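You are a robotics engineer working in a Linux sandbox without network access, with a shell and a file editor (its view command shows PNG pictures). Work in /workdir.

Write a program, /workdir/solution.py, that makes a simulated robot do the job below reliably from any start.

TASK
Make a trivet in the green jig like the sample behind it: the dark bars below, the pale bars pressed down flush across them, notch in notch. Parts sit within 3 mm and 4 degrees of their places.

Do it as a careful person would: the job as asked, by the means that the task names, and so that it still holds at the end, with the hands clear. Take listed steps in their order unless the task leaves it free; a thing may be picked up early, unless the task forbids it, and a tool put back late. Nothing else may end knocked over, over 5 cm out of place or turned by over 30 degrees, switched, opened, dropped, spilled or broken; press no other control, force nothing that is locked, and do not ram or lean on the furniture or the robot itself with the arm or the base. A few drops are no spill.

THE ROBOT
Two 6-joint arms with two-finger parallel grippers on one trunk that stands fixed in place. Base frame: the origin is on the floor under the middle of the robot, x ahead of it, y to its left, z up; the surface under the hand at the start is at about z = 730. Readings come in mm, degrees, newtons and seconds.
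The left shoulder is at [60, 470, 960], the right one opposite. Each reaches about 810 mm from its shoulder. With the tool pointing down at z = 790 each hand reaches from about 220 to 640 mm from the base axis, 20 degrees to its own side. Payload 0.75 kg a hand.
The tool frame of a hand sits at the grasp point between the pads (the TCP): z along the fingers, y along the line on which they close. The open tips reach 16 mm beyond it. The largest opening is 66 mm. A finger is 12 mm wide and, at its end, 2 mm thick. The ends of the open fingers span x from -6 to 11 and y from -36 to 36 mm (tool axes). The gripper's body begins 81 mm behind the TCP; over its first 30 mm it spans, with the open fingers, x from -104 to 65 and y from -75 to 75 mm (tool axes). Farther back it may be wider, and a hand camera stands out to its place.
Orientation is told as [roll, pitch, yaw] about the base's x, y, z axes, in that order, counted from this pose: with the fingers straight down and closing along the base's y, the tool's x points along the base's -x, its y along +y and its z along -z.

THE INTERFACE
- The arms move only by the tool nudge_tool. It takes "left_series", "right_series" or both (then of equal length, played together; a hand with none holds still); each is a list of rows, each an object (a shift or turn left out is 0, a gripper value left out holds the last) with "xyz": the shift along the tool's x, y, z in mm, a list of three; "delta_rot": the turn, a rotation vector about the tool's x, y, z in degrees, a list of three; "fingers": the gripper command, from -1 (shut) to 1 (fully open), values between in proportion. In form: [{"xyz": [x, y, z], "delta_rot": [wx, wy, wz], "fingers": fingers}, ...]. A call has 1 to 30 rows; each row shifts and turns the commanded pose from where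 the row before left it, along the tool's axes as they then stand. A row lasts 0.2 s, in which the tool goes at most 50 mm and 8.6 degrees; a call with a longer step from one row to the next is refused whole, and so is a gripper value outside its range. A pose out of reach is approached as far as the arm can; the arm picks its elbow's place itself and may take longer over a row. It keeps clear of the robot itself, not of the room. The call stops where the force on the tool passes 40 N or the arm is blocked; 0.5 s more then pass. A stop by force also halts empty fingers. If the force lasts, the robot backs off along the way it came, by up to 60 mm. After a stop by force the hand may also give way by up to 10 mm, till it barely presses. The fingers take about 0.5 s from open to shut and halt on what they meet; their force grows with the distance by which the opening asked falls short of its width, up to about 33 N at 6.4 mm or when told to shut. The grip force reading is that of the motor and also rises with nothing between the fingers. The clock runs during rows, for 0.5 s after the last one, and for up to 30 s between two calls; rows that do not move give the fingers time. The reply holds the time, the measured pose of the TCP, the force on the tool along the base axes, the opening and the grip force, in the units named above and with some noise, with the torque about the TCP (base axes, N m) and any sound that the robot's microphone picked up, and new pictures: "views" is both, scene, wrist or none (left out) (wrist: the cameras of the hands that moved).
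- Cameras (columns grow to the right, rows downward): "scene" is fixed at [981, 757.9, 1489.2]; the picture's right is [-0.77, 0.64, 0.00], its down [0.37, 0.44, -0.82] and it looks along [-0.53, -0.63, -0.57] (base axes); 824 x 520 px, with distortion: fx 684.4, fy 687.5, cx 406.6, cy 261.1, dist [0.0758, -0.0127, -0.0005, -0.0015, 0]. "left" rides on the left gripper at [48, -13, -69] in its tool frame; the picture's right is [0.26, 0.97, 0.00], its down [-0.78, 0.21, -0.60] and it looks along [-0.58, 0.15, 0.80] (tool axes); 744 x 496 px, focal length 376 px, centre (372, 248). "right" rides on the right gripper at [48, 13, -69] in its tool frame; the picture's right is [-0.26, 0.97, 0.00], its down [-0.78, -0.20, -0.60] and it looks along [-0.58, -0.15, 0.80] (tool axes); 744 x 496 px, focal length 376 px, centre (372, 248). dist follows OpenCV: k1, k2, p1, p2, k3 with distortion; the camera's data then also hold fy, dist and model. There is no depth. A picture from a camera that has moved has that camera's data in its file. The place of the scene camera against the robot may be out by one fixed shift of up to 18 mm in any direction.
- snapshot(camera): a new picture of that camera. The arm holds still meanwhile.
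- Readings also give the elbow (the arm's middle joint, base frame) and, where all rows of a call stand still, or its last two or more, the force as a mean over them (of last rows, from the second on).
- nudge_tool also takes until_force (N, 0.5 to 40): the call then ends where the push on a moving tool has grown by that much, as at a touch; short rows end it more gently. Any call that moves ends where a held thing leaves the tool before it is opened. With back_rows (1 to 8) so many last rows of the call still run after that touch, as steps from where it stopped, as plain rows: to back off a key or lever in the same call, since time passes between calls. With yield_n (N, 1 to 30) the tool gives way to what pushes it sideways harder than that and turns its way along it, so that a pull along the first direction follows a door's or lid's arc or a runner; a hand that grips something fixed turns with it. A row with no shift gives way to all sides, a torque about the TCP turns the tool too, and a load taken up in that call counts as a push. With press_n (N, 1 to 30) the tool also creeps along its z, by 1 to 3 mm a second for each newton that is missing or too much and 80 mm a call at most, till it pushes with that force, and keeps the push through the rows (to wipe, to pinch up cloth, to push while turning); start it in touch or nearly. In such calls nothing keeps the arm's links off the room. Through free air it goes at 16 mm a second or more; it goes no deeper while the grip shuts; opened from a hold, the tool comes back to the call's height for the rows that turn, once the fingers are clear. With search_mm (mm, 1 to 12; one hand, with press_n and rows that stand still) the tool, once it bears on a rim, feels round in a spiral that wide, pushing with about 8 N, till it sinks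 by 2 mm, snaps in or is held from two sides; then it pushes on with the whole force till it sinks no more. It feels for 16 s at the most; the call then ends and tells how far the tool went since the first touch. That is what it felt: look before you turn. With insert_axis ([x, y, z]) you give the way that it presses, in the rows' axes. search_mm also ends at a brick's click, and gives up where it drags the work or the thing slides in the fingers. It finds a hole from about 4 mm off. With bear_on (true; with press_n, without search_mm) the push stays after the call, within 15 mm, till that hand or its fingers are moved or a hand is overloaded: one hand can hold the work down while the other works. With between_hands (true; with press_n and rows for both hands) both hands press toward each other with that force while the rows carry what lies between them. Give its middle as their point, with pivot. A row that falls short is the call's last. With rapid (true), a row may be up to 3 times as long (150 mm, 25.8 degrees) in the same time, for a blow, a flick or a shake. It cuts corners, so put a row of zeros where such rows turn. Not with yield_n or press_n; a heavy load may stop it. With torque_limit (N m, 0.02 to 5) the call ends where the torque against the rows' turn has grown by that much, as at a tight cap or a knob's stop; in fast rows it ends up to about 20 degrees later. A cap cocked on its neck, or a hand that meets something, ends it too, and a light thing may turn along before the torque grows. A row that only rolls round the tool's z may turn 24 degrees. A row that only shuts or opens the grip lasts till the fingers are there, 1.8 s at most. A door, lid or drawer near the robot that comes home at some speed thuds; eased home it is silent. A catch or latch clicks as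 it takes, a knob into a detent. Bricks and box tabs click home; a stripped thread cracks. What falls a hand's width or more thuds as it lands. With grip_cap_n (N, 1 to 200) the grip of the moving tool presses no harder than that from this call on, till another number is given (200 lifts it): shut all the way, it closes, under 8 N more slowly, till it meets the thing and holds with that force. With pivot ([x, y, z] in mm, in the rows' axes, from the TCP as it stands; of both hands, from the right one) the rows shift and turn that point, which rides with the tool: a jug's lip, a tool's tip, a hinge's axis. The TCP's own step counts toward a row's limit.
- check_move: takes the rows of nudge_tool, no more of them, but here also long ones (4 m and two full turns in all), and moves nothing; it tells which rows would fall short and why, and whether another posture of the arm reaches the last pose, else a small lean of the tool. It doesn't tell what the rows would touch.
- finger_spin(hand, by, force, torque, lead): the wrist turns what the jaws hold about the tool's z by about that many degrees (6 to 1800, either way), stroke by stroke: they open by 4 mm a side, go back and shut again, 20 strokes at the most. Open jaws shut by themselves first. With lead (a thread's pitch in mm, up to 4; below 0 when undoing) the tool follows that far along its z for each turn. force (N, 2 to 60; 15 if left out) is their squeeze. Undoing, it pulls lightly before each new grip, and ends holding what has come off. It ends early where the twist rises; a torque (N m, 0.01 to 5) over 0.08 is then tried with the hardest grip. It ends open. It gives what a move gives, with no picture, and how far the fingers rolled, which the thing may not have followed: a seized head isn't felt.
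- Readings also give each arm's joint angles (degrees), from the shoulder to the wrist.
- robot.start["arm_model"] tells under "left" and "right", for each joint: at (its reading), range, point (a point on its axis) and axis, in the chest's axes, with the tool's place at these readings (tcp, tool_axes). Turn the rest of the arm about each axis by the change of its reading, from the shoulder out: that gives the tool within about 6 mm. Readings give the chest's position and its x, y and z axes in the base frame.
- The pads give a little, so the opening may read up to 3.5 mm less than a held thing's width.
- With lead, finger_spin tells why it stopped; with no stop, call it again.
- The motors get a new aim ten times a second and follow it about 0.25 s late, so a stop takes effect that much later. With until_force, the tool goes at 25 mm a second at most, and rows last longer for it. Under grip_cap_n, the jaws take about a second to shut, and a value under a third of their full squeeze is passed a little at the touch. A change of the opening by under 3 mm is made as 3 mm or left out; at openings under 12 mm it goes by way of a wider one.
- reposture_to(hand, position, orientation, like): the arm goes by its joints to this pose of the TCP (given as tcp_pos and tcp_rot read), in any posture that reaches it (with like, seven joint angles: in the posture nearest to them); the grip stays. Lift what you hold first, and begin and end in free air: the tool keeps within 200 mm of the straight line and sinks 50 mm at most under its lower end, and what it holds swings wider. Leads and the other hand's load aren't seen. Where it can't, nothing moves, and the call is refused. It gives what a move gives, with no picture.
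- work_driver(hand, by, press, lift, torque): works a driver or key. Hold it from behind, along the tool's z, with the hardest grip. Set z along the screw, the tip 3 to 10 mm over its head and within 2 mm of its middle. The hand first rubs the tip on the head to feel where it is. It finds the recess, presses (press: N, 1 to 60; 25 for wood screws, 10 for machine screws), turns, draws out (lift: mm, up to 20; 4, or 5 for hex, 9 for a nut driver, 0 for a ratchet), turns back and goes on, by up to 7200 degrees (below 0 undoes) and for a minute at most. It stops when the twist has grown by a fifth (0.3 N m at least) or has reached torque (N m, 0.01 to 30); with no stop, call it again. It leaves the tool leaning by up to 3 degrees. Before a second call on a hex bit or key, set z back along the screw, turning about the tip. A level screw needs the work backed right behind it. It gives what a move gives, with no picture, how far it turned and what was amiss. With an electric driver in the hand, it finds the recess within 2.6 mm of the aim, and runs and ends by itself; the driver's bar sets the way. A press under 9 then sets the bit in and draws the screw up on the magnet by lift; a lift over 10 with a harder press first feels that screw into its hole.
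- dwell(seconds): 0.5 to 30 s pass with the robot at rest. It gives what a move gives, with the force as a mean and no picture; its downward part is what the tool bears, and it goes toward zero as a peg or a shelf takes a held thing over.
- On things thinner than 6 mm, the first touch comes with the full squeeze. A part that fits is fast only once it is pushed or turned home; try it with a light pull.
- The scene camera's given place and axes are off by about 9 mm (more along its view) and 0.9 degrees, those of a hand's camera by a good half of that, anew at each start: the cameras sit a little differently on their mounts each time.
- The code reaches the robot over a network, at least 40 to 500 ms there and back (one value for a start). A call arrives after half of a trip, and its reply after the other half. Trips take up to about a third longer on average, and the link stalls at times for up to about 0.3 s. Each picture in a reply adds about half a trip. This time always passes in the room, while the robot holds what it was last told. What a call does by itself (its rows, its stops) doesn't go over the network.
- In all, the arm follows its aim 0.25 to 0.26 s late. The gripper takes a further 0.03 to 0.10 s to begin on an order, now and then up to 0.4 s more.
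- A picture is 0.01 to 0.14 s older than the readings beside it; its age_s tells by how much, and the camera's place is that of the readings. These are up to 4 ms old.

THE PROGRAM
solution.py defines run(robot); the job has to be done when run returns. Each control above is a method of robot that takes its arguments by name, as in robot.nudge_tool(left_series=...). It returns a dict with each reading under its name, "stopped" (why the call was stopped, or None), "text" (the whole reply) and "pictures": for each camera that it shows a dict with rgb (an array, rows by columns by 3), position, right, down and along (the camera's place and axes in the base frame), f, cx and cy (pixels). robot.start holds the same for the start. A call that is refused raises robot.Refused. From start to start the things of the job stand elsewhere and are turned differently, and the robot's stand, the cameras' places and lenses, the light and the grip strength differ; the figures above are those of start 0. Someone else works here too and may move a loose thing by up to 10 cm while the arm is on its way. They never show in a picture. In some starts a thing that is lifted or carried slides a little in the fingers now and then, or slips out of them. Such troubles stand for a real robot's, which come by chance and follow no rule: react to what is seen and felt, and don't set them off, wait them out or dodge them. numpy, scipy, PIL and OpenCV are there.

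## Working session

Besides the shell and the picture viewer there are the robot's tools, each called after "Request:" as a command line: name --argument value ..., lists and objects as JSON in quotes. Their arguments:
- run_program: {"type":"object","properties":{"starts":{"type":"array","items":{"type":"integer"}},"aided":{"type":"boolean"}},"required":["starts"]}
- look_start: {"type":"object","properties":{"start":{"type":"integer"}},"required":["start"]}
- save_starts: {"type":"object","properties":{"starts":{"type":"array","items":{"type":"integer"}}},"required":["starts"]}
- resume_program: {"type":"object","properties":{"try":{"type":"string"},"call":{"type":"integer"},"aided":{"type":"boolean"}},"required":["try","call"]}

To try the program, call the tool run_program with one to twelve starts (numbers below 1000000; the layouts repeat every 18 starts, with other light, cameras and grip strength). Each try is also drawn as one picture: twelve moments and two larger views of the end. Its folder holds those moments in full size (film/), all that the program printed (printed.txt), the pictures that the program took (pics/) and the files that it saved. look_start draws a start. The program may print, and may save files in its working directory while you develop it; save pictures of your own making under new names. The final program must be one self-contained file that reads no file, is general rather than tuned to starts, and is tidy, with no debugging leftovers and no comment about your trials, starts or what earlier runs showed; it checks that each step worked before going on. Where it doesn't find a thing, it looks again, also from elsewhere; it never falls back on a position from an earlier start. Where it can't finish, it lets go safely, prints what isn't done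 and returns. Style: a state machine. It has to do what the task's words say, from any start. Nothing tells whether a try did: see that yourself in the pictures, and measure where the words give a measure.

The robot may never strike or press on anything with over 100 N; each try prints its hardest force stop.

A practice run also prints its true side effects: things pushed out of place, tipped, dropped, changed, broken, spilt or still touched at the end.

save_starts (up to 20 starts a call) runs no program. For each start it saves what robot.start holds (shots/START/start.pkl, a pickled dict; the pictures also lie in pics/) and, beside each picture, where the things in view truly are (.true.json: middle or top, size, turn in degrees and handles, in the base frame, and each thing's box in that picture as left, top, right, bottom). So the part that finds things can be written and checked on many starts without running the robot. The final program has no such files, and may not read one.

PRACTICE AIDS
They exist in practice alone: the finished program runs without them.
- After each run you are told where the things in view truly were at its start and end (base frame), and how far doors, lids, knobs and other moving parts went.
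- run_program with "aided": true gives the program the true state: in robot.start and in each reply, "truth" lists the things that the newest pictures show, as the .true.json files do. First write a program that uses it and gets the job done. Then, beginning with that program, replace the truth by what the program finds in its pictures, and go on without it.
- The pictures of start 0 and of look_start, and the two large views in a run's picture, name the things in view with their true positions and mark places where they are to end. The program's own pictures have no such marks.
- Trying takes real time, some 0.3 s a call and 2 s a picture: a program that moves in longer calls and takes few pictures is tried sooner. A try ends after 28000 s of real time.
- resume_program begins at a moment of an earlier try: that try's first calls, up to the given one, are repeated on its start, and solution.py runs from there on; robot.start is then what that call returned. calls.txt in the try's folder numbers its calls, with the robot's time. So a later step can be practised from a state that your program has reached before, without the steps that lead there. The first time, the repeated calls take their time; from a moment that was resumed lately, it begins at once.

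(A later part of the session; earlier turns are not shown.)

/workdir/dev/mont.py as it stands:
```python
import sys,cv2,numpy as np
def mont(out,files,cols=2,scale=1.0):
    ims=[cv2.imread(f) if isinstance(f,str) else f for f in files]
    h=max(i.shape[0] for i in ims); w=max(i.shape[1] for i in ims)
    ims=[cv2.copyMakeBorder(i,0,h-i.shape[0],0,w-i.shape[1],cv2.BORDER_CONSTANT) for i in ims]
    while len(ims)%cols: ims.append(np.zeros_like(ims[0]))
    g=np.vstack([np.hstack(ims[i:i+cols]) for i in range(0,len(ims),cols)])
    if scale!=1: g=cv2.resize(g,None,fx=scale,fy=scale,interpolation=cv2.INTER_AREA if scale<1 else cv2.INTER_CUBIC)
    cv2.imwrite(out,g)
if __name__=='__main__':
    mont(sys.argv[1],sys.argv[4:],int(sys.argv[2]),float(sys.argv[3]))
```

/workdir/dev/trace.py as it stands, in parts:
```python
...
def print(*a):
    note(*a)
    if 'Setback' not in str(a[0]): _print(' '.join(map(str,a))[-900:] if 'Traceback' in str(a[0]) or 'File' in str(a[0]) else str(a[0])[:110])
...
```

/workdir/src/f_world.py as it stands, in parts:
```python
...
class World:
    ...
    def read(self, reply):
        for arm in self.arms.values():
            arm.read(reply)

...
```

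```bash
cd /workdir; cat dev/trace.py; cat dev/sum.py; ls runs/012_start65 | head -20; grep -E "^#|Setback|TEST|examined|press_on|inspect|lay_down #|!call|verify v" runs/012_start65/trace.txt | cut -c1-200 | tail -80
```

```text
# ---- dev tracing
import pickle,time,traceback
np.set_printoptions(suppress=True,linewidth=200,precision=1)
LOG=[]; DRIVES=[]; NP=[0]; KEEP=[True]; J=[None]; LINES=[]
_print=print
def note(*a): LINES.append(' '.join(str(x) for x in a))
class Rec:
    def __init__(s,r): s.r=r; s.start=r.start; s.Refused=r.Refused; LOG.append(('start',{},r.start))
    def __getattr__(s,n):
        def f(**k):
            rep=getattr(s.r,n)(**k); LOG.append((n,k,rep))
            if rep.get('stopped') or 'sound' in rep.get('text','') or 'heard' in rep.get('text',''): note('   !call',len(LOG)-1,rep.get('stopped'),[l for l in rep['text'].split('\n') if 'sound' in l or 'heard' in l])
            return rep
        return f
def _wrap(cls,name,after):
    f=getattr(cls,name)
    def g(self,*a,**k):
        pre=after(self,None,a,k,True)
        try: r=f(self,*a,**k)
        except Stopped as e:
            note('   stopped in',name,e); raise
        after(self,(pre,r),a,k,False); return r
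    setattr(cls,name,g)
def _drive(self,r,a,k,pre):
    if pre: return self.joints
    DRIVES.append((self.side,r[0],a[0],a[1] if len(a)>1 else False,self.aim,self.joints,self.droop.copy(),k.get('learn',True)))
_wrap(Arm,'drive',_drive)
def _force(arm): return np.array([r for _,_,r in LOG if arm.side+'_contact_force' in r][-1][arm.side+'_contact_force'])
ST=[None]
def _fine(tag):
    def f(self,r,a,k,pre):
        j=J[0]
        if pre or j.plan is None or j.bar is None: return
        if j.bar.arm is self and j.plan.lane is not None:
            g=j.place_goal(); e=carry(self.tool,carry(j.bar.value,j.bar.ends))-carry(g,carry(j.bar.value,j.bar.ends)); e=e@seat(j.world,j.bar.material,j.plan.lane)[:3,:3]
            note('    ',tag,'#%d'%(len(LOG)-1),'along %.1f across %.1f/%.1f h %.1f/%.1f'%(e[:,0].mean(),e[0,1],e[1,1],e[0,2],e[1,2]),*(['F',_force(self),a[2]] if tag=='push' else []))
        elif j.bar.arm is self: note('    ',tag,'#%d'%(len(LOG)-1),'z ends',carry(j.bar.pose,j.bar.ends)[:,2],_force(self))
        elif ST[0] in('approach','grasp'): note('    ',tag,'#%d'%(len(LOG)-1),j.miss(j.pick_goal(),FINGERTIP)@face_frame(j.bar.pose)[:3,:3])
        elif ST[0]=='hand_over': note('    ',tag,'#%d'%(len(LOG)-1),'tip on bar',carry(inverse(j.bar.pose)@self.tool,FINGERTIP),_force(self))
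        else: note('    ',tag,'#%d'%(len(LOG)-1),carry(self.tool,FINGERTIP),_force(self))
    return f
for _n in ('hover','creep','push'): _wrap(Arm,_n,_fine(_n))
def shot(w,v,tag):
    NP[0]+=1; cv2.imwrite(f'v{NP[0]:03d}_{tag}.jpg',draw(w,v)); return NP[0]
def _refit(self,r,a,k,pre):
    v,b=a[0][-1],a[1]
    if pre: return b.value.copy(),self.arms[v.camera].tool if v.camera in self.arms else None
    d=twist_between(r[0][0],b.value)
    note('   fit v%d'%shot(self,v,ST[0]),ST[0],'n=%d'%len(a[2]),'%.2f'%r[1],'' if r[1] else '(%.2f)'%self.agreement(a[0],b),'bar',d[:3],d[3:]/DEG,*(['tool',twist_between(r[0][1],self.arms[v.camera].tool)[:3],'op',self.arms[v.camera].opening] if r[0][1] is not None else []))
_wrap(World,'refit',_refit)
def _press_on(self,r,a,k,pre):
    if not pre: note('   press_on',self.arm.side,'lean %.0f'%np.degrees(np.arccos(-self.arm.tool[2,2])),nm(self.bar),'force',a[1],'h %.1f'%r[1])
_wrap(Job,'press_on',_press_on)
def _rpy(T): return Rotation.from_matrix(T[:3,:3]).as_euler('xyz',degrees=True).round()
def _examine(self,r,a,k,pre):
    if pre: note('   examine',nm(a[0]),'at',a[1][:3,3],_rpy(a[1]))
    else: note('   examined',r[1],a[0].pose[:3,3],_rpy(a[0].pose))
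_wrap(Job,'examine',_examine)
_fb=find_bars
def find_bars(w,v):
    k=[b for b in w.bars if not b.known]; _fb(w,v)
    note('   find v%d'%shot(w,v,'find'),v.camera,[(nm(b),b.pose[:3,3].round().tolist()) for b in k if b.known])
_ef=ends_fit
def ends_fit(w,v,b):
    r=_ef(w,v,b)
    if not r: note('   ends do not fit',(wood_at_ends(w,v,b).ravel()*100).round())
    return r
_mt=meeting
def meeting(w,b,f,t):
    r=_mt(w,b,f,t)
    if r: note('   meeting cost %.1f'%r.cost,'giver',r.tool[:3,3],'taker tip',carry(r.face@r.grip,FINGERTIP),'giver tip',carry(inverse(b.value),FINGERTIP))
    return r
def _state(name):
    def f(self,r,a,k,pre):
        if pre: ST[0]=name; return
        w=self.world; T=self.plan
        if name=='survey': note('jig',w.jig.pose[:3,3],'t',LOG[-1][2].get('clock'))
        if name=='choose' and T and r[1] is State.APPROACH:
            tilt=np.degrees(np.arctan2(-T.grip[0,2],-T.grip[2,2])); off=carry(T.grip,FINGERTIP)[0]; ro=lambda X: None if X is None else round(np.degrees(np.arcsin(X[2,1])))
            note('#%d t=%.0f'%(len(LOG)-1,LOG[-1][2].get('clock',0)),T.arm.side,T.bar.name,T.bar.pose[:3,3],'->',T.lane if T.spot is None else T.spot[:2,3],f'cost {T.cost:.1f} tilt {tilt:.0f} off {off:.0f} roll {ro(T.pick)} lean {ro(T.place)}')
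        elif name=='inspect':
            b=self.bar; note('   inspect',np.round(misfit(w,b,b.lane),1) if b.lane is not None else ('table',b.known),'->',r[1].name)
        elif name=='verify':
            note('   verify v%d'%shot(w,self.arm.view,'verify'),[(nm(b),np.round(misfit(w,b,b.lane),1).tolist()) for b in w.bars if b.lane is not None],[nm(b) for b in self.faults],'->',r[1].name)
            for a_ in w.arms.values(): note('   calib',a_.offsets.value/DEG,a_.sag.value/DEG,a_.droop/DEG,w.stand.value)
        elif name in ('recover','search','press','finish','hand_over','lay_down'): note('  ',name,'#%d'%(len(LOG)-1),'->',r[1].name)
    return f
for _s in State:
    if hasattr(Job,_s.name.lower()): _wrap(Job,_s.name.lower(),_state(_s.name.lower()))
def print(*a):
    note(*a)
    if 'Setback' not in str(a[0]): _print(' '.join(map(str,a))[-900:] if 'Traceback' in str(a[0]) or 'File' in str(a[0]) else str(a[0])[:110])
def run(robot):
    t=time.time()
    try:
        J[0]=Job(Rec(robot)); J[0].run()
    except Exception: print(traceback.format_exc()[-900:])
    finally:
        _print('setbacks',sum('Setback' in l for l in LINES),'calls',len(LOG),'clock',[r.get('clock') for _,_,r in LOG if 'clock' in r][-1],'real %.0f'%(time.time()-t),'cpu %.0f'%time.process_time())
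        open('trace.txt','w').write('\n'.join(LINES)+'\n')
        for n,k,r in LOG:
            for p in r.get('pictures',{}).values(): p['rgb']=cv2.imencode('.png',p['rgb'])[1]
        pickle.dump((LOG,DRIVES),open('log.pkl','wb'))
import sys,glob,re
for d in sorted(glob.glob(f'/workdir/runs/{sys.argv[1]}_*'),key=lambda d:int(d.split('start')[1])):
    try: L=open(d+'/trace.txt').read().split('\n')
    except Exception: print(d,'no trace'); continue
    ev=[]; cur=''
    for l in L:
        if l.startswith('#'):
            m=re.match(r'#(\d+) t=\d+ (\w)\w+ (\w)\w+ (\d+)',l); cur=f'#{m[1]}{m[2].upper()}{m[3]}{m[4]}'
        elif 'Setback' in l: ev.append(cur+':'+re.sub(r'stopped in row \d+ \(\w+ hand\): ','',l[11:]).replace('the ','')[:44])
        elif 'examined' in l: ev.append('ex'+l.split()[1][0])
        elif 'TEST' in l: ev.append(cur+':'+l[5:9])
        elif 'hand_over #' in l: ev.append('HO')
        elif 'ends do not' in l: ev.append('ends')
        elif 'lay_down #' in l: ev.append('lay')
        elif 'n=47' in l: ev.append(cur+':pivot'+l.split()[4])
        elif 'force 24' in l: ev.append(cur+':p24 h'+l.split()[-1])
        elif 'verify v' in l and not l.endswith('FINISH'): ev.append('REPRESS'+l[l.rindex('['):])
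    print(d.split('start')[1],sum(l.startswith('#') for l in L),'|',' '.join(ev))
calls.txt
film
film.png
log.pkl
pics
printed.txt
solution.py
trace.txt
v001_find.jpg
v002_find.jpg
v003_find.jpg
v004_find.jpg
v005_find.jpg
v006_find.jpg
v007_find.jpg
v008_find.jpg
v009_approach.jpg
v010_approach.jpg
v011_carry.jpg
v012_insert.jpg
#12 t=56 left dark 124 mm bar [420.7 171.3 739. ] -> 4 cost 0.8 tilt -14 off -17 roll 0 lean 0
   fit v15 inspect n=2 0.91  bar [-0.1  0.2 -0.6] [ 0.2  0.6 -0.1] tool [ 0.9 -0.4 -0.5] op 66.0
   inspect [0.6 0.1] -> PRESS
   press_on left lean 0 d124 force 17 h -1.2
   press_on left lean 25 d124 force 17 h -1.9
#48 t=110 left dark 190 mm bar [553.6 260.9 739. ] -> 3 cost 2.0 tilt 24 off 14 roll 0 lean 0
   fit v22 inspect n=2 0.90  bar [ 0.1 -0.1  0.5] [ 0.3 -0.5 -0. ] tool [ 0.1 -0.2 -0.8] op 66.0
   inspect [0.2 1.4] -> PRESS
   press_on left lean 10 d190 force 17 h -1.4
   press_on left lean 30 d190 force 17 h -1.6
#81 t=160 right dark 124 mm bar [354.8 192.6 739. ] -> 0 cost 4.6 tilt 32 off 49 roll 0 lean 0
   fit v29 inspect n=2 0.86  bar [-0.  -0.1 -0. ] [-0.5  0.1 -0.1] tool [ 0.   0.6 -0.3] op 66.0
   inspect [0.3 0.1] -> PRESS
   press_on right lean 0 d124 force 17 h -0.5
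   press_on right lean 9 d124 force 17 h 0.9
#116 t=224 left dark 218 mm bar [615.4 168.7 739. ] -> 2 cost 5.0 tilt 32 off 50 roll 0 lean 0
   fit v36 inspect n=2 0.94  bar [ 0.1 -0.3 -0.7] [-0.  -0.3  0. ] tool [ 0.3 -0.3 -0.5] op 66.0
   inspect [ 0.4 -0. ] -> PRESS
   press_on left lean 17 d218 force 17 h -1.4
   press_on left lean 42 d218 force 17 h -1.2
#151 t=281 left dark 190 mm bar [577.8  99.4 739. ] -> [348. -36.] cost 5.3 tilt -14 off -17 roll 0 lean 0
   lay_down #164 -> RELEASE
   fit v41 inspect n=2 0.91  bar [-2.   3.7  0. ] [ 0.  -0.   0.2] tool [ 0.3 -0.1  0.6] op 66.0
   inspect ('table', True) -> CHOOSE
#168 t=312 right dark 190 mm bar [346.  -32.3 739. ] -> 1 cost 0.5 tilt 14 off -23 roll 0 lean 0
TEST MISPLACE [4.5 0.  0.  0.  0.  0. ]
   fit v47 inspect n=2 0.71  bar [2.2 1.2 1. ] [ 0.1 -1.7  2.1] tool [-0.5 -0.8 -0.2] op 66.0
   inspect ('table', False) -> CHOOSE
   examined True [527.7 -72.5 755.4] [-0. -3.  2.]
#193 t=367 right dark 190 mm bar [527.7 -72.5 755.4] -> 1 cost 0.6 tilt 14 off -23 roll 0 lean 0
   fit v59 inspect n=2 0.87  bar [-0.1 -0.2 -0.6] [ 0.1 -0.   0. ] tool [-0.4 -0.5  0.1] op 66.0
   inspect [ 0.3 -0.6] -> PRESS
   press_on right lean 1 d190 force 17 h 0.0
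   press_on right lean 18 d190 force 17 h -0.1
#224 t=432 right pale 124 mm bar [ 357.7 -241.8  739. ] -> 0 cost 0.1 tilt -0 off -20 roll 0 lean 0
   fit v66 inspect n=2 0.98  bar [-0.3 -0.3 -0.7] [ 0.1  0.4 -0.2] tool [0.2 0.1 0.8] op 65.8
   inspect [ 0.5 -0.6] -> PRESS
   press_on right lean 1 p124 force 17 h 0.0
   press_on right lean 9 p124 force 17 h -0.3
#255 t=477 right pale 190 mm bar [ 528.8 -335.9  739. ] -> 1 cost 0.5 tilt 14 off -22 roll 0 lean 0
   fit v73 inspect n=2 0.98  bar [-0.8  0.  -0.2] [0.2 0.1 0. ] tool [-0.   0.2 -0.2] op 65.8
   inspect [0.8 0.1] -> PRESS
   press_on right lean 0 p190 force 17 h 0.5
   press_on right lean 24 p190 force 17 h -0.4
#292 t=530 right pale 218 mm bar [ 610.8 -249.8  739. ] -> 2 cost 0.9 tilt 14 off 16 roll 0 lean 0
TEST MISPLACE [0 3 0 0 0 0]
   fit v79 inspect n=2 0.48  bar [-0.5 -0.1  2.8] [-0.4  0.1  0.1] tool [-0.2 -0.2 -0.3] op 65.8
   inspect [0.7 3.6] -> PRESS
   press_on right lean 0 p218 force 17 h -2.5
   press_on right lean 30 p218 force 17 h 1.2
#329 t=593 right pale 190 mm bar [ 577.7 -194.4  739. ] -> 3 cost 3.2 tilt 24 off 53 roll 0 lean 0
   fit v86 inspect n=2 0.98  bar [-0.8 -0.1 -0.1] [ 0.1  0.8 -0.1] tool [-0.  -0.5 -0.5] op 65.8
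   inspect [0.9 0.1] -> PRESS
   press_on right lean 9 p190 force 17 h -0.0
   press_on left lean 24 p190 force 17 h -1.1
#366 t=662 right pale 124 mm bar [ 401.  -293.3  739. ] -> 4 cost 11.0 tilt 32 off 49 roll 0 lean 8
   fit v93 inspect n=2 0.97  bar [-0.1 -0.2  1.9] [ 0.1 -0.1  0.2] tool [-0.4 -0.5  0.1] op 66.0
   inspect [0.3 2. ] -> PRESS
   press_on right lean 24 p124 force 17 h 0.1
   press_on right lean 43 p124 force 17 h -0.5
   verify v94 [('d124', [0.5, -0.2]), ('d190', [0.6, -0.0]), ('d218', [0.3, 0.3]), ('d190', [0.3, 0.0]), ('d124', [0.3, -0.2]), ('p124', [0.3, 0.8]), ('p190', [0.2, 0.3]), ('p218', [0.7, -2.0]), ('p19
```

```bash
cd /workdir; awk '/^#292/,/^#329/' runs/012_start65/trace.txt | cut -c1-220; tail -5 runs/012_start65/trace.txt | cut -c1-400; ls runs/012_start65/film
```

```text
#292 t=530 right pale 218 mm bar [ 610.8 -249.8  739. ] -> 2 cost 0.9 tilt 14 off 16 roll 0 lean 0
   fit v74 approach n=2 0.98  bar [0.5 0.  0. ] [0.  0.  0.1] tool [-0.  -0.7 -0.6] op 50.2
     hover #295 [-0.3 -1.7 33.4]
   fit v75 approach n=2 0.90  bar [-0. -0.  0.] [ 0.  -0.  -0.1] tool [-0.5  0.1 -1. ] op 50.2
     creep #296 [ 0.5  0.3 17.6]
     creep #297 [-0.4 -0.1  6.3]
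     creep #298 [-0.3  0.1  1.1]
   fit v76 carry n=3 0.93  bar [-0.1 -0.2 -0.2] [-0.6  0.3 -0.3] tool [-0.3 -0.3 -0.2] op 12.8
   fit v77 carry n=3 0.96  bar [ 0.1  0.1 -0.4] [0.1 0.1 0.1] tool [-0.3  0.5 -0.7] op 12.8
TEST MISPLACE [0 3 0 0 0 0]
     hover #303 along -0.6 across 4.7/4.6 h 30.7/28.4
   fit v78 carry n=3 0.96  bar [ 0.   0.  -0.2] [0.1 0.  0. ] tool [0.3 0.5 0.2] op 12.8
     creep #304 along 1.1 across 1.7/1.2 h 33.0/29.1
     creep #305 along 0.6 across 1.9/1.3 h 25.9/23.1
     creep #306 along -0.8 across 3.8/3.5 h 23.0/21.1
     creep #307 along 1.3 across 3.3/2.7 h 24.0/21.9
     creep #308 along -0.0 across 4.4/3.9 h 19.0/17.3
     creep #309 along 1.5 across 2.8/2.0 h 23.4/21.1
     creep #310 along -0.4 across 2.0/1.7 h 14.4/13.0
     creep #311 along -0.0 across 2.3/2.7 h 9.5/8.8
     push #312 along 0.0 across 2.1/2.1 h 9.8/10.0 F [-9.5 -6.7 -0.8] 0
   fit v79 inspect n=2 0.48  bar [-0.5 -0.1  2.8] [-0.4  0.1  0.1] tool [-0.2 -0.2 -0.3] op 65.8
   inspect [0.7 3.6] -> PRESS
     hover #317 [ 519.8 -109.7  781.7] [13.6 11.7 -2.2]
     creep #318 [ 523.  -110.7  773.6] [-14.6 -10.4   1.2]
     creep #319 [ 521.5 -112.3  770.6] [-1.5 -0.8  1.1]
     push #320 [ 524.9 -118.2  757.5] [-1.3 -3.1 15.3]
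   press_on right lean 0 p218 force 17 h -2.5
     hover #324 [520.7  44.8 782.2] [-3.1 -2.8  2.5]
     creep #325 [523.2  46.9 775.4] [-11.7 -12.8   1.8]
     creep #326 [521.4  43.8 768.3] [-3.2 -3.8  1.9]
     push #327 [522.8  39.6 763.6] [11.9 12.2 18.9]
   press_on right lean 30 p218 force 17 h 1.2
   press #329 -> CHOOSE
#329 t=593 right pale 190 mm bar [ 577.7 -194.4  739. ] -> 3 cost 3.2 tilt 24 off 53 roll 0 lean 0
   press #402 -> CHOOSE
   verify v94 [('d124', [0.5, -0.2]), ('d190', [0.6, -0.0]), ('d218', [0.3, 0.3]), ('d190', [0.3, 0.0]), ('d124', [0.3, -0.2]), ('p124', [0.3, 0.8]), ('p190', [0.2, 0.3]), ('p218', [0.7, -2.0]), ('p190', [0.1, 0.3]), ('p124', [0.4, 0.2])] [] -> FINISH
   calib [ 0.2  0.8 -0.8 -2.6  2.5 -0.3] [ 0.  -0.1 -0.5 -0.   0.   0. ] [-0.1  1.1 -0.9  0.   0.9 -0. ] [0.9]
   calib [ 0.  -0.  -0.   1.5 -1.2 -2.1] [ 0.   0.1 -0.2  0.2  0.   0. ] [-0.4 -0.2  0.   1.  -0.4 -0.6] [0.9]
   finish #408 -> DONE
00_0s.png
01_28s.png
02_73s.png
03_94s.png
04_137s.png
05_177s.png
06_249s.png
07_310s.png
08_430s.png
09_529s.png
10_690s.png
11_747s.png
```

```bash
cd /workdir; dev/py dev/mont.py pics/m.png 2 1.0 runs/012_start65/v079_inspect.jpg runs/012_start65/v094_verify.jpg; dev/py dev/sum.py 012 | cut -c1-1500
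```

```text
8 16 | #45Ld190:MISP exT HO #66Rd190:pivot0.00 lay #152Ld190:MISP #212Rp190:MISP lay #259Rp218:GRASP: held thing left tool; commanded pose  exT HO lay ends ends ends exF exT #409Rp124:MISP REPRESS['p190'] -> CHOOSE #409Rp124:p24 h-1.9 #409Rp124:p24 h6.9 #409Rp124:p24 h4.9 #409Rp124:p24 h4.5 #409Rp124:p24 h4.3 #409Rp124:p24 h4.1 ends ends exF ends ends exF ends ends exF ends ends ends exF ends ends exF ends ends exF
50 23 | #44Ld190:MISP lay #152Rd190:MISP #212Rp218:MISP #212Rp218:p24 h11.9 #212Rp218:p24 h11.8 #212Rp218:p24 h2.0 #212Rp218:p24 h2.0 #212Rp218:p24 h-6.6 #212Rp218:p24 h-9.3 exT ends ends exT #347Rp124:MISP REPRESS['p124'] -> CHOOSE #406Rp124:p24 h-6.4 #406Rp124:p24 h5.2 #406Rp124:p24 h6.7 #406Rp124:p24 h-8.1 ends ends exF exT ends ends ends ends exF ends exT HO lay #526Rp124:INSERT: bar rests on rim #526Rp124:INSERT: bar rests on rim #526Rp124:INSERT: bar rests on rim #526Rp124:INSERT: bar rests on rim lay REPRESS['d124', 'd190', 'd218', 'd190', 'd124', 'p190', 'p218', 'p190', 'p124'] -> CHOOSE #526Rp124:p24 h3.9 #526Rp124:p24 h8.8 #526Rp124:p24 h3.8 #526Rp124:p24 h13.3 #526Rp124:p24 h8.2 #526Rp124:p24 h3.7 #526Rp124:p24 h4.5 #526Rp124:p24 h0.8 #526Rp124:p24 h2.0 #526Rp124:p24 h2.0 #526Rp124:p24 h8.5 #526Rp124:p24 h2.0 exT exT exT ends exT ends ends ends exF exT lay ends ends ends exF exT ends exT lay HO lay #821Rp124:INSERT: bar rests on rim #821Rp124:INSERT: bar rests on rim #821Rp124:INSERT: bar rests on rim #821Rp124:INSERT: bar rests on rim lay REPRESS['d124', 'd190', 'd218', 'd190', 'd124'] -> CHOOSE ends ends ends exF ends ends ends ends exF exT exT ends ends ends exF ends ends ends exF ends ends ends exF ends ends ends exF ends ends ends exF ends ends exT ends ends ends exF exT exF ends ends ends exF exT ends ends exF exT #1030Rd190:pivot0.00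 #1030Rd190:INSERT: bar has moved in fingers #1030Rd190:pivot0.00 #1030Rd190:LAY_DOWN: there is no room to lay bar down #1030Rd
61 11 | #74Ld218:MISP lay
62 22 | exT #16Ld218:MISP #16Ld218:p24 h-0.4 #16Ld218:p24 h-0.7 #16Ld218:p24 h-0.3 exT #93Ld124:MISP #93Ld124:p24 h-0.1 #93Ld124:p24 h-0.5 #93Ld124:p24 h-0.7 #234Rp190:MISP #265Rp218:MISP exT ends exT HO lay REPRESS['p190'] -> CHOOSE #401Rp124:p24 h-1.8 #401Rp124:p24 h-1.4 #401Rp124:p24 h6.3 #401Rp124:p24 h6.2 #401Rp124:p24 h5.4 #401Rp124:p24 h-1.7 ends exT #483Rp190:HAND_OVER: bar has moved in fingers HO lay exT #519Lp190:pivot0.00 #519Lp190:pivot0.00 #519Lp190:pivot0.00 #519Lp190:INSERT: bar rests on rim #519Lp190:pivot0.00 #519Lp190:pivot0.00 #519Lp190:pivot0.00 #519Lp190:pivot0.00 #519Lp190:INSERT: bar rests on rim #519Lp190:LAY_DOWN: force on tool passed its limit at  lay REPRESS['d124', 'd190', 'd218', 'd190', 'd124', 'p124', 'p190', 'p218', 'p124'] -> CHOOSE #519Lp190:p24 h-5.5 #519Lp190:p24 h-9.7 #519Lp190:p24 h7.8 #519Lp190:p24 h-12.6 exT ends ends ends exF exT ends exT exT exF ends ends exF #681Lp190:pivot0.00 #681Lp190:LAY_DOWN: force on tool passed its limit at  #681Lp190:pivot0.00 #681Lp190:pivot0.00 #681Lp190:LAY_DOWN: force on tool passed its limit at  #681Lp190:pivot0.00 #681Lp190:pivot0.00 #681Lp190:LAY_DOWN: force on tool passed its limit at  #681Lp190:pivot0.00 #681Lp190:pivot0.00 #681Lp190:LAY_DOWN: force on tool passed its limit at  #681Lp190:pivot0.00 #681Lp190:LAY_DOWN: force on tool passed its limit at  #681Lp190:pivot0.00 #681Lp190:LAY_DOWN: force on tool passed its limit at  #681Lp190:pivot0.00 #681Lp190:pivot0.00 #681Lp190:LAY_DOWN: force on tool pa
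63 19 | #14Rd124:pivot0.00 #14Rd124:MISP #14Rd124:p24 h-0.5 #14Rd124:p24 h7.1 #14Rd124:p24 h-0.6 exT #116Ld190:MISP lay lay #273Rp218:MISP exT HO lay #369Rp124:MISP exT HO lay #428Rp124:MISP #428Rp124:p24 h-6.1 #428Rp124:p24 h-6.0 #428Rp124:p24 h3.4 #428Rp124:p24 h-6.4 exT HO lay
65 12 | lay #168Rd190:MISP exT #193Rd190:pivot0.00 #193Rd190:pivot0.00 #292Rp218:MISP
```

View /workdir/pics/m.png

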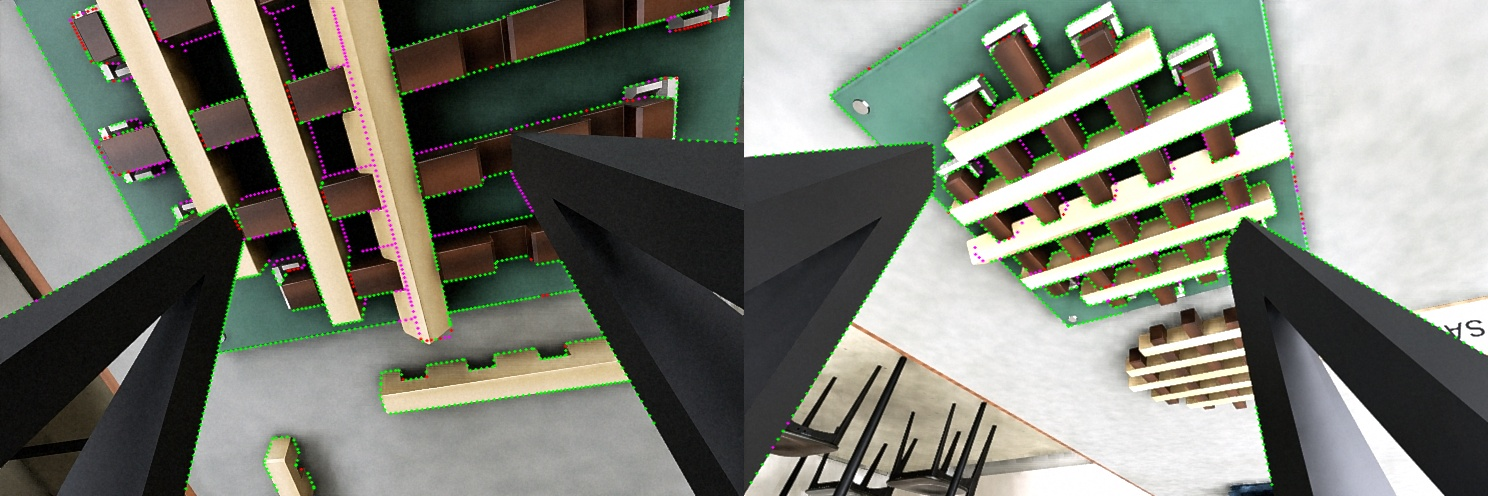

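```bash
cd /workdir; grep -E "^#|Setback|TEST|examined|press_on|inspect|lay_down #|!call|verify v|hand_over #" runs/012_start8/trace.txt | cut -c1-170 | awk '/^#212/,0' | head -70
```

```text
#212 t=416 right pale 190 mm bar [ 450.3 -261.7  739. ] -> 1 cost 0.1 tilt -0 off -20 roll 0 lean 0
TEST MISPLACE [0.  1.8 0.  0.  0.  0. ]
   fit v68 inspect n=2 0.51  bar [-0.1 -0.  -0.9] [-0. -0. -0.] tool [ 0.3 -0.4  0.3] op 65.8
   inspect [ 0.2 -0.8] -> PRESS
   press_on right lean 0 p190 force 17 h 1.4
   press_on right lean 18 p190 force 17 h -1.1
#242 t=466 right pale 218 mm bar [ 496.1 -186.1  739. ] -> 2 cost 0.3 tilt -0 off -20 roll 0 lean 0
   lay_down #255 -> RELEASE
   fit v73 inspect n=2 0.98  bar [-2.   1.6  0. ] [ 0.   0.  -0.8] tool [ 0.2 -1.2 -0.3] op 65.8
   inspect ('table', True) -> CHOOSE
#259 t=492 right pale 218 mm bar [ 442.  -214.4  739. ] -> 2 cost 0.5 tilt -0 off 18 roll 0 lean 0
   !call 266 stopped in row 5 (right hand): the held thing left the tool; the commanded pose is now the measured one []
Setback in GRASP: stopped in row 5 (right hand): the held thing left the tool; the commanded pose is now the measured one
   examined True [ 453.  -219.1  736.2] [ 88.  -0. 160.]
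#270 t=518 right pale 218 mm bar [ 452.3 -219.3  737. ] -> None cost 1.1 tilt -14 off -17 roll 0 lean None
   hand_over #289 -> CARRY
   lay_down #294 -> RELEASE
   fit v87 inspect n=2 0.98  bar [0.1 1.  0. ] [ 0.   0.  -0.3] tool [ 0.8 -0.  -0.7] op 65.8
   inspect ('table', True) -> CHOOSE
#298 t=568 left pale 218 mm bar [360.1 169.  739. ] -> 2 cost 0.1 tilt -0 off -20 roll 0 lean 0
   fit v94 inspect n=2 0.96  bar [-0.4  0.1  0.7] [ 0.5  0.9 -0. ] tool [-0.2 -0.1 -0.3] op 65.8
   inspect [0.4 1.7] -> PRESS
   press_on left lean 0 p218 force 17 h -0.5
   press_on left lean 18 p218 force 17 h -0.4
#330 t=614 right pale 190 mm bar [ 547.7 -135.   739. ] -> 3 cost 0.8 tilt -14 off -17 roll 0 lean 0
   fit v101 inspect n=2 0.96  bar [ 0.1 -0.  -0. ] [-0.  -0.1  0.1] tool [-0.4 -0.  -0.3] op 65.8
   inspect [ 0.2 -0. ] -> PRESS
   press_on right lean 0 p190 force 17 h 0.6
   press_on right lean 31 p190 force 17 h 0.1
#364 t=670 right pale 124 mm bar [249.9 -98.6 739. ] -> 0 cost 1.1 tilt -0 off -20 roll -8 lean 0
   fit v108 inspect n=2 0.92  bar [-0.4 -0.2 -0.1] [-0.1  0.8 -0.1] tool [0.1 0.5 0.7] op 65.8
   inspect [ 0.5 -0. ] -> PRESS
   press_on right lean 0 p124 force 17 h 0.7
   press_on right lean 10 p124 force 17 h 0.1
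#395 t=723 left pale 124 mm bar [702.2 210.4 739. ] -> 4 cost 8.4 tilt 14 off 16 roll -27 lean 0
   examined False [704.2 209.9 746.4] [ 0.  0. 90.]
   examined True [ 273.5 -248.3  738.6] [-0. -0. 83.]
#409 t=783 right pale 124 mm bar [ 273.1 -248.5  739. ] -> 4 cost 1.6 tilt 24 off 15 roll 0 lean 0
TEST MISPLACE [-0.  -1.8 -0.  -0.  -0.  -0. ]
   fit v125 inspect n=2 0.91  bar [-0.8  0.   0.7] [ 0.   0.5 -0.3] tool [-0.8 -1.  -0.3] op 66.1
   inspect [1.1 0.7] -> PRESS
   press_on right lean 10 p124 force 17 h 0.6
   press_on right lean 31 p124 force 17 h 0.6
   verify v126 [('d124', [0.3, 0.7]), ('d190', [0.3, 2.3]), ('d218', [0.3, 1.7]), ('d190', [0.2, 2.5]), ('d124', [0.3, -0.3]), ('p124', [0.5, 0.6]), ('p190', [0.4, 0.0]),
   press_on left lean 0 p190 force 17 h 5.9
   press_on left lean 18 p190 force 17 h -1.2
   press_on left lean 18 p190 force 24 h -1.9
   press_on left lean 9 p190 force 24 h 6.9
   press_on left lean 0 p190 force 24 h 4.9
   press_on left lean 0 p190 force 24 h 4.5
   press_on left lean 0 p190 force 24 h 4.3
   press_on left lean 17 p190 force 24 h 4.1
   examined False [375.5  12.4 757.5] [72.  0. 90.]
   examined False [375.5  12.5 757.5] [72.  0. 90.]
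   examined False [375.5  12.4 757.6] [72.  0. 90.]
   examined False [375.5  12.5 757.6] [73.  0. 90.]
   examined False [375.5  12.5 757.6] [72.  0. 90.]
   examined False [375.4  12.5 757.6] [72.  0. 90.]
```

```bash
cd /workdir; grep -E "^#|Setback|TEST|examined|press_on|inspect|lay_down #|!call|verify v|hand_over #" runs/012_start62/trace.txt | cut -c1-170 | awk '/^#234/,0' | head -90
```

```text
#234 t=434 right pale 190 mm bar [ 451.1 -261.7  739. ] -> 1 cost 0.1 tilt -0 off -20 roll 0 lean 0
TEST MISPLACE [0.  1.8 0.  0.  0.  0. ]
   fit v62 inspect n=2 0.48  bar [0.2 0.  2. ] [0.1 0.1 0.1] tool [-0.4 -0.5 -0.2] op 66.1
   inspect [0.4 2.2] -> PRESS
   press_on right lean 0 p190 force 17 h -3.4
   press_on right lean 17 p190 force 17 h -2.1
#265 t=484 right pale 218 mm bar [ 497.  -186.1  739. ] -> 2 cost 0.1 tilt -0 off -20 roll 0 lean 0
TEST MISPLACE [-0.  -1.8 -0.  -0.  -0.  -0. ]
   fit v68 inspect n=2 0.55  bar [0.4 1.6 8.9] [-0.1  2.8  0. ] tool [-0.4 -0.8 -0. ] op 66.1
   inspect [1.6 9.1] -> PRESS
   press_on right lean 0 p218 force 17 h -5.3
   press_on right lean 25 p218 force 17 h -4.7
   examined True [427.4  12.4 759.3] [-82.  -0.  90.]
#299 t=549 right pale 218 mm bar [427.4  12.4 759.3] -> None cost 1.1 tilt -14 off -17 roll 0 lean None
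   examined True [427.4  12.4 759. ] [-82.   0.  90.]
#305 t=576 left pale 218 mm bar [427.4  12.4 759. ] -> None cost 1.1 tilt -14 off -17 roll 0 lean None
   hand_over #325 -> CARRY
   lay_down #330 -> RELEASE
   fit v85 inspect n=2 0.98  bar [0.9 0.5 0. ] [ 0. -0.  0.] tool [ 0.1 -1.1 -0.5] op 66.1
   inspect ('table', True) -> CHOOSE
#334 t=636 right pale 218 mm bar [ 444.9 -215.5  739. ] -> 2 cost 0.4 tilt -0 off -20 roll 0 lean 0
   fit v92 inspect n=2 0.97  bar [ 0.  -0.  -0.6] [ 0.1 -0.2 -0.1] tool [-1.1 -0.2 -0.3] op 66.1
   inspect [ 0.2 -0.5] -> PRESS
   press_on right lean 0 p218 force 17 h 0.3
   press_on right lean 24 p218 force 17 h 0.2
#366 t=684 right pale 190 mm bar [ 548.5 -135.   739. ] -> 3 cost 0.8 tilt -14 off -17 roll 0 lean 0
   fit v99 inspect n=2 0.94  bar [-0.1 -0.  -0.8] [ 0.   0.2 -0.2] tool [-0.2 -0.1 -0.3] op 66.1
   inspect [ 0.4 -0.7] -> PRESS
   press_on right lean 1 p190 force 17 h 0.5
   press_on right lean 31 p190 force 17 h -0.4
#401 t=738 right pale 124 mm bar [250.5 -98.4 739. ] -> 4 cost 2.3 tilt 24 off 15 roll 8 lean 0
   fit v106 inspect n=2 0.92  bar [-0.4  0.1 -1.3] [0.1 0.6 0.2] tool [-0.6 -1.  -0.5] op 66.1
   inspect [ 0.6 -1.1] -> PRESS
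   press_on right lean 9 p124 force 17 h 0.0
   press_on right lean 30 p124 force 17 h -0.1
   verify v107 [('d124', [0.1, 0.3]), ('d190', [0.2, 2.1]), ('d218', [0.1, 1.7]), ('d190', [0.1, 2.2]), ('d124', [0.4, 0.9]), ('p124', [0.2, -0.2]), ('p190', [0.3, -0.2])
   press_on left lean 0 p190 force 17 h 5.7
   press_on left lean 18 p190 force 17 h -1.5
   press_on left lean 18 p190 force 24 h -1.8
   press_on left lean 10 p190 force 24 h -1.4
   press_on left lean 1 p190 force 24 h 6.3
   press_on left lean 0 p190 force 24 h 6.2
   press_on left lean 0 p190 force 24 h 5.4
   press_on left lean 18 p190 force 24 h -1.7
   examined True [377.   11.8 757.2] [56. -0. 90.]
#483 t=901 right pale 190 mm bar [377.   11.8 757.2] -> None cost 8.8 tilt -0 off -58 roll 27 lean None
Setback in HAND_OVER: the bar has moved in the fingers
   hand_over #505 -> CARRY
   lay_down #510 -> RELEASE
   inspect ('table', False) -> CHOOSE
   examined True [430.4  36.  761.7] [  2.  -2. 118.]
#519 t=990 left pale 190 mm bar [430.4  36.  761.7] -> 1 cost 3.2 tilt -14 off -17 roll 0 lean 0
Setback in INSERT: the bar rests on the rim
Setback in INSERT: the bar rests on the rim
   !call 555 stopped in row 2 (left hand): the force on the tool passed its limit at 40 N (the readings are from after the stop); the commanded pose is now the measured o
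Setback in LAY_DOWN: stopped in row 2 (left hand): the force on the tool passed its limit at 40 N (the readings are from after the stop); the commanded pose is now the me
   lay_down #561 -> RELEASE
   inspect ('table', False) -> VERIFY
   verify v147 [('d124', [0.2, 0.2]), ('d190', [0.1, -1.6]), ('d218', [0.4, -0.1]), ('d190', [0.1, -1.0]), ('d124', [0.2, -0.5]), ('p124', [0.1, -0.2]), ('p190', [0.1, -0
   press_on right lean 0 p124 force 17 h 8.0
   press_on right lean 10 p124 force 17 h -1.4
   press_on right lean 10 p124 force 24 h -5.5
   press_on right lean 1 p124 force 24 h -9.7
   press_on right lean 0 p124 force 24 h 7.8
   press_on right lean 10 p124 force 24 h -12.6
   press_on right lean 1 p218 force 17 h -15.1
   press_on right lean 25 p218 force 17 h -0.9
   press_on right lean 1 p190 force 17 h -14.8
   press_on right lean 31 p190 force 17 h 0.0
   press_on right lean 18 p124 force 17 h -10.5
   press_on right lean 31 p124 force 17 h -16.0
   examined True [462.2  48.1 752.2] [  1.  -0. 116.]
   examined False [382.1  40.  763.9] [  1.  -5. 115.]
   examined True [393.6  16.  761.2] [ -0.  -5. 115.]
   examined True [387.6  28.6 762.8] [  2.  -6. 115.]
   examined True [462.2  48.1 752.5] [-177.   -0.  116.]
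   examined False [347.1 163.6 738.7] [ -0.   0. 179.]
   examined False [350.5 163.7 756.5] [  2.   0. 179.]
#681 t=1522 left pale 190 mm bar [387.6  28.6 762.8] -> 1 cost 0.0 tilt -0 off -20 roll 0 lean 0
   !call 691 stopped in row 3 (left hand): the force on the tool passed its limit at 46 N (the readings are from after the stop); the commanded pose is now the measured o
Setback in LAY_DOWN: stopped in row 3 (left hand): the force on the tool passed its limit at 46 N (the readings are from after the stop); the commanded pose is now the me
   !call 694 stopped in row 6 (left hand): the force on the tool passed its limit at 51 N (the readings are from after the stop); the commanded pose is now the measured o
Setback in LAY_DOWN: stopped in row 6 (left hand): the force on the tool passed its limit at 51 N (the readings are from after the stop); the commanded pose is now the me
   !call 698 stopped in row 6 (left hand): the force on the tool passed its limit at 40 N (the readings are from after the stop); the commanded pose is now the measured o
Setback in LAY_DOWN: stopped in row 6 (left hand): the force on the tool passed its limit at 40 N (the readings are from after the stop); the commanded pose is now the me
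   !call 701 stopped in row 7 (left hand): the force on the tool passed its limit at 51 N (the readings are from after the stop); the commanded pose is now the measured o
Setback in LAY_DOWN: stopped in row 7 (left hand): the force on the tool passed its limit at 51 N (the readings are from after the stop); the commanded pose is now the me
   !call 704 stopped in row 7 (left hand): the force on the tool passed its limit at 47 N (the readings are from after the stop); the commanded pose is now the measured o
Setback in LAY_DOWN: stopped in row 7 (left hand): the force on the tool passed its limit at 47 N (the readings are from after the stop); the commanded pose is now the me
   !call 709 stopped in row 3 (left hand): the force on the tool passed its limit at 47 N (the readings are from after the stop); the commanded pose is now the measured o
```

```bash
cd /workdir; cat > dev/insp.py <<'EOF'
import sys,glob,re
rows={'dark':[],'pale':[]}
for pat in sys.argv[1:]:
  for d in sorted(glob.glob(f'/workdir/runs/{pat}_*')):
    try: L=open(d+'/trace.txt').read().split('\n')
    except Exception: continue
    cur=None; mis=False
    for i,l in enumerate(L):
        if l.startswith('#'): cur=l.split()[3]; mis=False
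        if 'TEST' in l: mis=True
        if ' inspect n=' in l and 'table' not in L[i+1]:
            rows[cur].append((float(l.split()[4]),d.split('runs/')[1]+':'+l.split()[1]+('*' if mis else '')))
for k,v in rows.items():
    v.sort(); print(k,len(v),v[:18])
EOF
python3 dev/insp.py 010 012; dev/py dev/mont.py pics/m.png 4 0.5 runs/012_start62/v10[7-9]*.jpg runs/012_start62/v11*.jpg runs/012_start62/v12[0-2]*.jpg; ls runs/012_start62/v10[7-9]*.jpg runs/012_start62/v11*.jpg runs/012_start62/v12[0-2]*.jpg | xargs -n1 basename | tr '\n' ' '
```

```text
dark 90 [(0.47, '012_start8:v55*'), (0.69, '012_start62:v17*'), (0.71, '010_start50:v422'), (0.71, '012_start61:v35'), (0.75, '010_start40:v59'), (0.76, '010_start39:v15'), (0.76, '010_start47:v57'), (0.76, '012_start63:v16*'), (0.77, '010_start38:v23'), (0.77, '010_start39:v22'), (0.77, '010_start50:v247'), (0.78, '010_start42:v25'), (0.78, '010_start43:v52'), (0.78, '010_start49:v38'), (0.79, '010_start39:v29'), (0.79, '010_start49:v23'), (0.8, '010_start38:v31'), (0.81, '010_start49:v16')]
pale 90 [(0.46, '012_start63:v76*'), (0.48, '012_start62:v62*'), (0.48, '012_start65:v79*'), (0.49, '012_start63:v103*'), (0.51, '012_start63:v121*'), (0.51, '012_start8:v68*'), (0.52, '012_start50:v92*'), (0.54, '012_start50:v60*'), (0.55, '012_start62:v68*'), (0.87, '012_start50:v106'), (0.89, '012_start63:v154'), (0.9, '010_start52:v115'), (0.91, '012_start8:v125*'), (0.92, '012_start62:v106'), (0.92, '012_start63:v140'), (0.92, '012_start8:v108'), (0.93, '010_start46:v101'), (0.93, '012_start61:v75')]
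v107_verify.jpg v108_find.jpg v109_find.jpg v110_search.jpg v111_search.jpg v112_approach.jpg v113_approach.jpg v114_carry.jpg v115_hand_over.jpg v116_carry.jpg v117_hand_over.jpg v118_hand_over.jpg v119_hand_over.jpg v120_carry.jpg v121_lay_down.jpg v122_find.jpg 
```

View /workdir/pics/m.png

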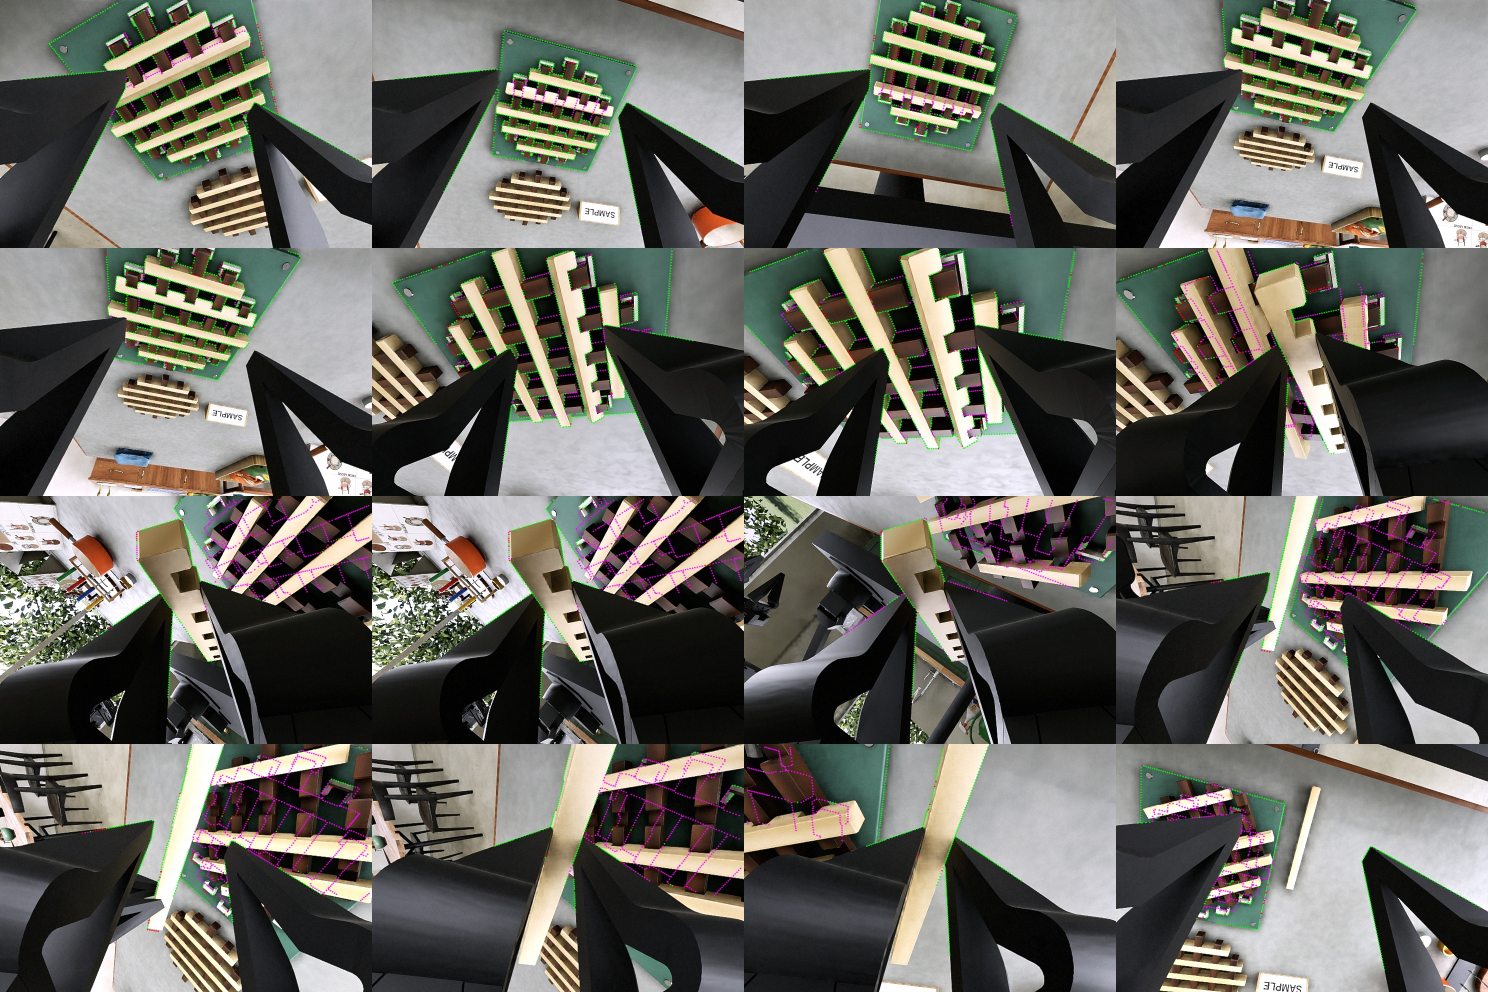

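```bash
cd /workdir; grep -E "^#|Setback|TEST|examined|press_on|inspect|lay_down #|!call|verify v|hand_over #" runs/012_start50/trace.txt | cut -c1-150 | awk '/^#212/,/^#526/' | head -90; tail -12 runs/012_start50/trace.txt | cut -c1-200
```

```text
#212 t=382 right pale 218 mm bar [ 543.7 -240.2  739. ] -> 2 cost 0.1 tilt -0 off -20 roll 0 lean 0
TEST MISPLACE [0.  1.8 0.  0.  0.  0. ]
   fit v60 inspect n=2 0.54  bar [-0.2 -0.  -1.3] [-0.1 -0.  -0. ] tool [-0.8 -0.2 -0.1] op 66.0
   inspect [ 0.2 -1.1] -> PRESS
   press_on right lean 1 p218 force 17 h 1.0
   press_on right lean 17 p218 force 17 h 15.1
   press_on right lean 1 p218 force 24 h 11.9
   press_on right lean 0 p218 force 24 h 11.8
   !call 266 stopped in row 9 (right hand): the force on the tool passed its limit at 45 N (the readings are from after the stop); the commanded pose 
   press_on right lean 10 p218 force 24 h 2.0
   !call 274 stopped in row 10 (right hand): the force on the tool passed its limit at 40 N (the readings are from after the stop); the commanded pose
   press_on right lean 9 p218 force 24 h 2.0
   press_on right lean 18 p218 force 24 h -6.6
   press_on right lean 0 p218 force 24 h -9.3
   examined True [448.2  75.8 759.3] [ 6. 11. 86.]
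#305 t=569 left pale 218 mm bar [448.2  75.8 759.3] -> 2 cost 1.7 tilt 24 off 15 roll 0 lean 0
   fit v81 inspect n=2 0.98  bar [-0.3 -0.1  0.9] [-0.3 -0.2  0.1] tool [-0.3  0.1 -0.2] op 66.0
   inspect [0.5 1.4] -> PRESS
   press_on left lean 10 p218 force 17 h -0.4
   press_on right lean 0 p218 force 17 h -0.1
#341 t=626 right pale 124 mm bar [ 367.9 -265.9  739. ] -> 0 cost 0.1 tilt -0 off -20 roll 0 lean 0
   examined True [ 368.  -265.4  738.9] [-1. -0. 76.]
#347 t=650 right pale 124 mm bar [ 318.6 -207.6  739. ] -> 0 cost 0.1 tilt -0 off -20 roll 0 lean 0
TEST MISPLACE [0 3 0 0 0 0]
   fit v92 inspect n=2 0.52  bar [-0.1  0.  -0. ] [ 0.1 -0.1 -0.1] tool [ 0.2 -0.3 -0.4] op 66.0
   inspect [0.2 0.1] -> PRESS
   press_on right lean 0 p124 force 17 h -2.0
   press_on right lean 1 p124 force 17 h -1.9
#374 t=691 right pale 190 mm bar [ 528.6 -200.8  739. ] -> 3 cost 0.8 tilt -14 off -17 roll 0 lean 0
   fit v99 inspect n=2 0.94  bar [-0.3 -0.  -0.7] [ 0.1  0.5 -0.2] tool [-0.2  0.1 -0.4] op 66.0
   inspect [ 0.7 -0.6] -> PRESS
   press_on right lean 1 p190 force 17 h -0.2
   press_on right lean 30 p190 force 17 h -0.1
#406 t=740 right pale 124 mm bar [ 367.9 -265.4  739. ] -> 4 cost 1.6 tilt 24 off 15 roll 0 lean 0
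   fit v106 inspect n=2 0.87  bar [ 0.1  0.1 -0.2] [ 0.2 -0.5  0.2] tool [-0.4 -0.3  0.4] op 66.0
   inspect [0.3 0.1] -> PRESS
   press_on right lean 9 p124 force 17 h -0.2
   press_on right lean 25 p124 force 17 h -0.1
   verify v107 [('d124', [0.3, -0.5]), ('d190', [0.3, 1.2]), ('d218', [0.1, 0.9]), ('d190', [0.1, 1.2]), ('d124', [0.3, 1.4]), ('p124', [0.9, 3.6]), (
   press_on left lean 1 p124 force 17 h 6.2
   press_on left lean 16 p124 force 17 h -4.7
   press_on left lean 19 p124 force 24 h -6.4
   press_on left lean 9 p124 force 24 h 5.2
   press_on left lean 0 p124 force 24 h 6.7
   press_on left lean 18 p124 force 24 h -8.1
   examined False [530.9 -85.4 751.2] [  0. -12.  93.]
   examined True [371.6 -50.4 764.4] [50. -0. 94.]
#488 t=910 right pale 124 mm bar [371.6 -50.4 764.4] -> None cost 1.1 tilt -14 off -17 roll 0 lean None
   examined False [531.2 -83.8 751. ] [ -2. -10.  93.]
   examined True [371.6 -50.4 764.5] [51. -0. 94.]
#497 t=959 left pale 124 mm bar [371.6 -50.4 764.5] -> None cost 1.5 tilt -0 off -55 roll 0 lean None
   hand_over #517 -> CARRY
   lay_down #522 -> RELEASE
   fit v130 inspect n=2 0.92  bar [-0.1 -1.3  0. ] [-0.   0.  -1.5] tool [ 0.  -0.6 -0.4] op 66.0
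   inspect ('table', True) -> CHOOSE
#526 t=1019 right pale 124 mm bar [ 419.9 -313.3  739. ] -> 0 cost 0.1 tilt -0 off -20 roll 0 lean 0
   stopped in lay_down there is no room to lay the bar down
Setback in LAY_DOWN: there is no room to lay the bar down
Not done: the dark 124 mm bar is not in its place.
Not done: the dark 190 mm bar is not in its place.
Not done: the dark 218 mm bar is not in its place.
Not done: the dark 190 mm bar is not in its place.
Not done: the dark 124 mm bar is not in its place.
Not done: the pale 124 mm bar is not in its place.
Not done: the pale 190 mm bar is not in its place.
Not done: the pale 218 mm bar is not in its place.
Not done: the pale 190 mm bar is not in its place.
Not done: the pale 124 mm bar is not in its place.
```

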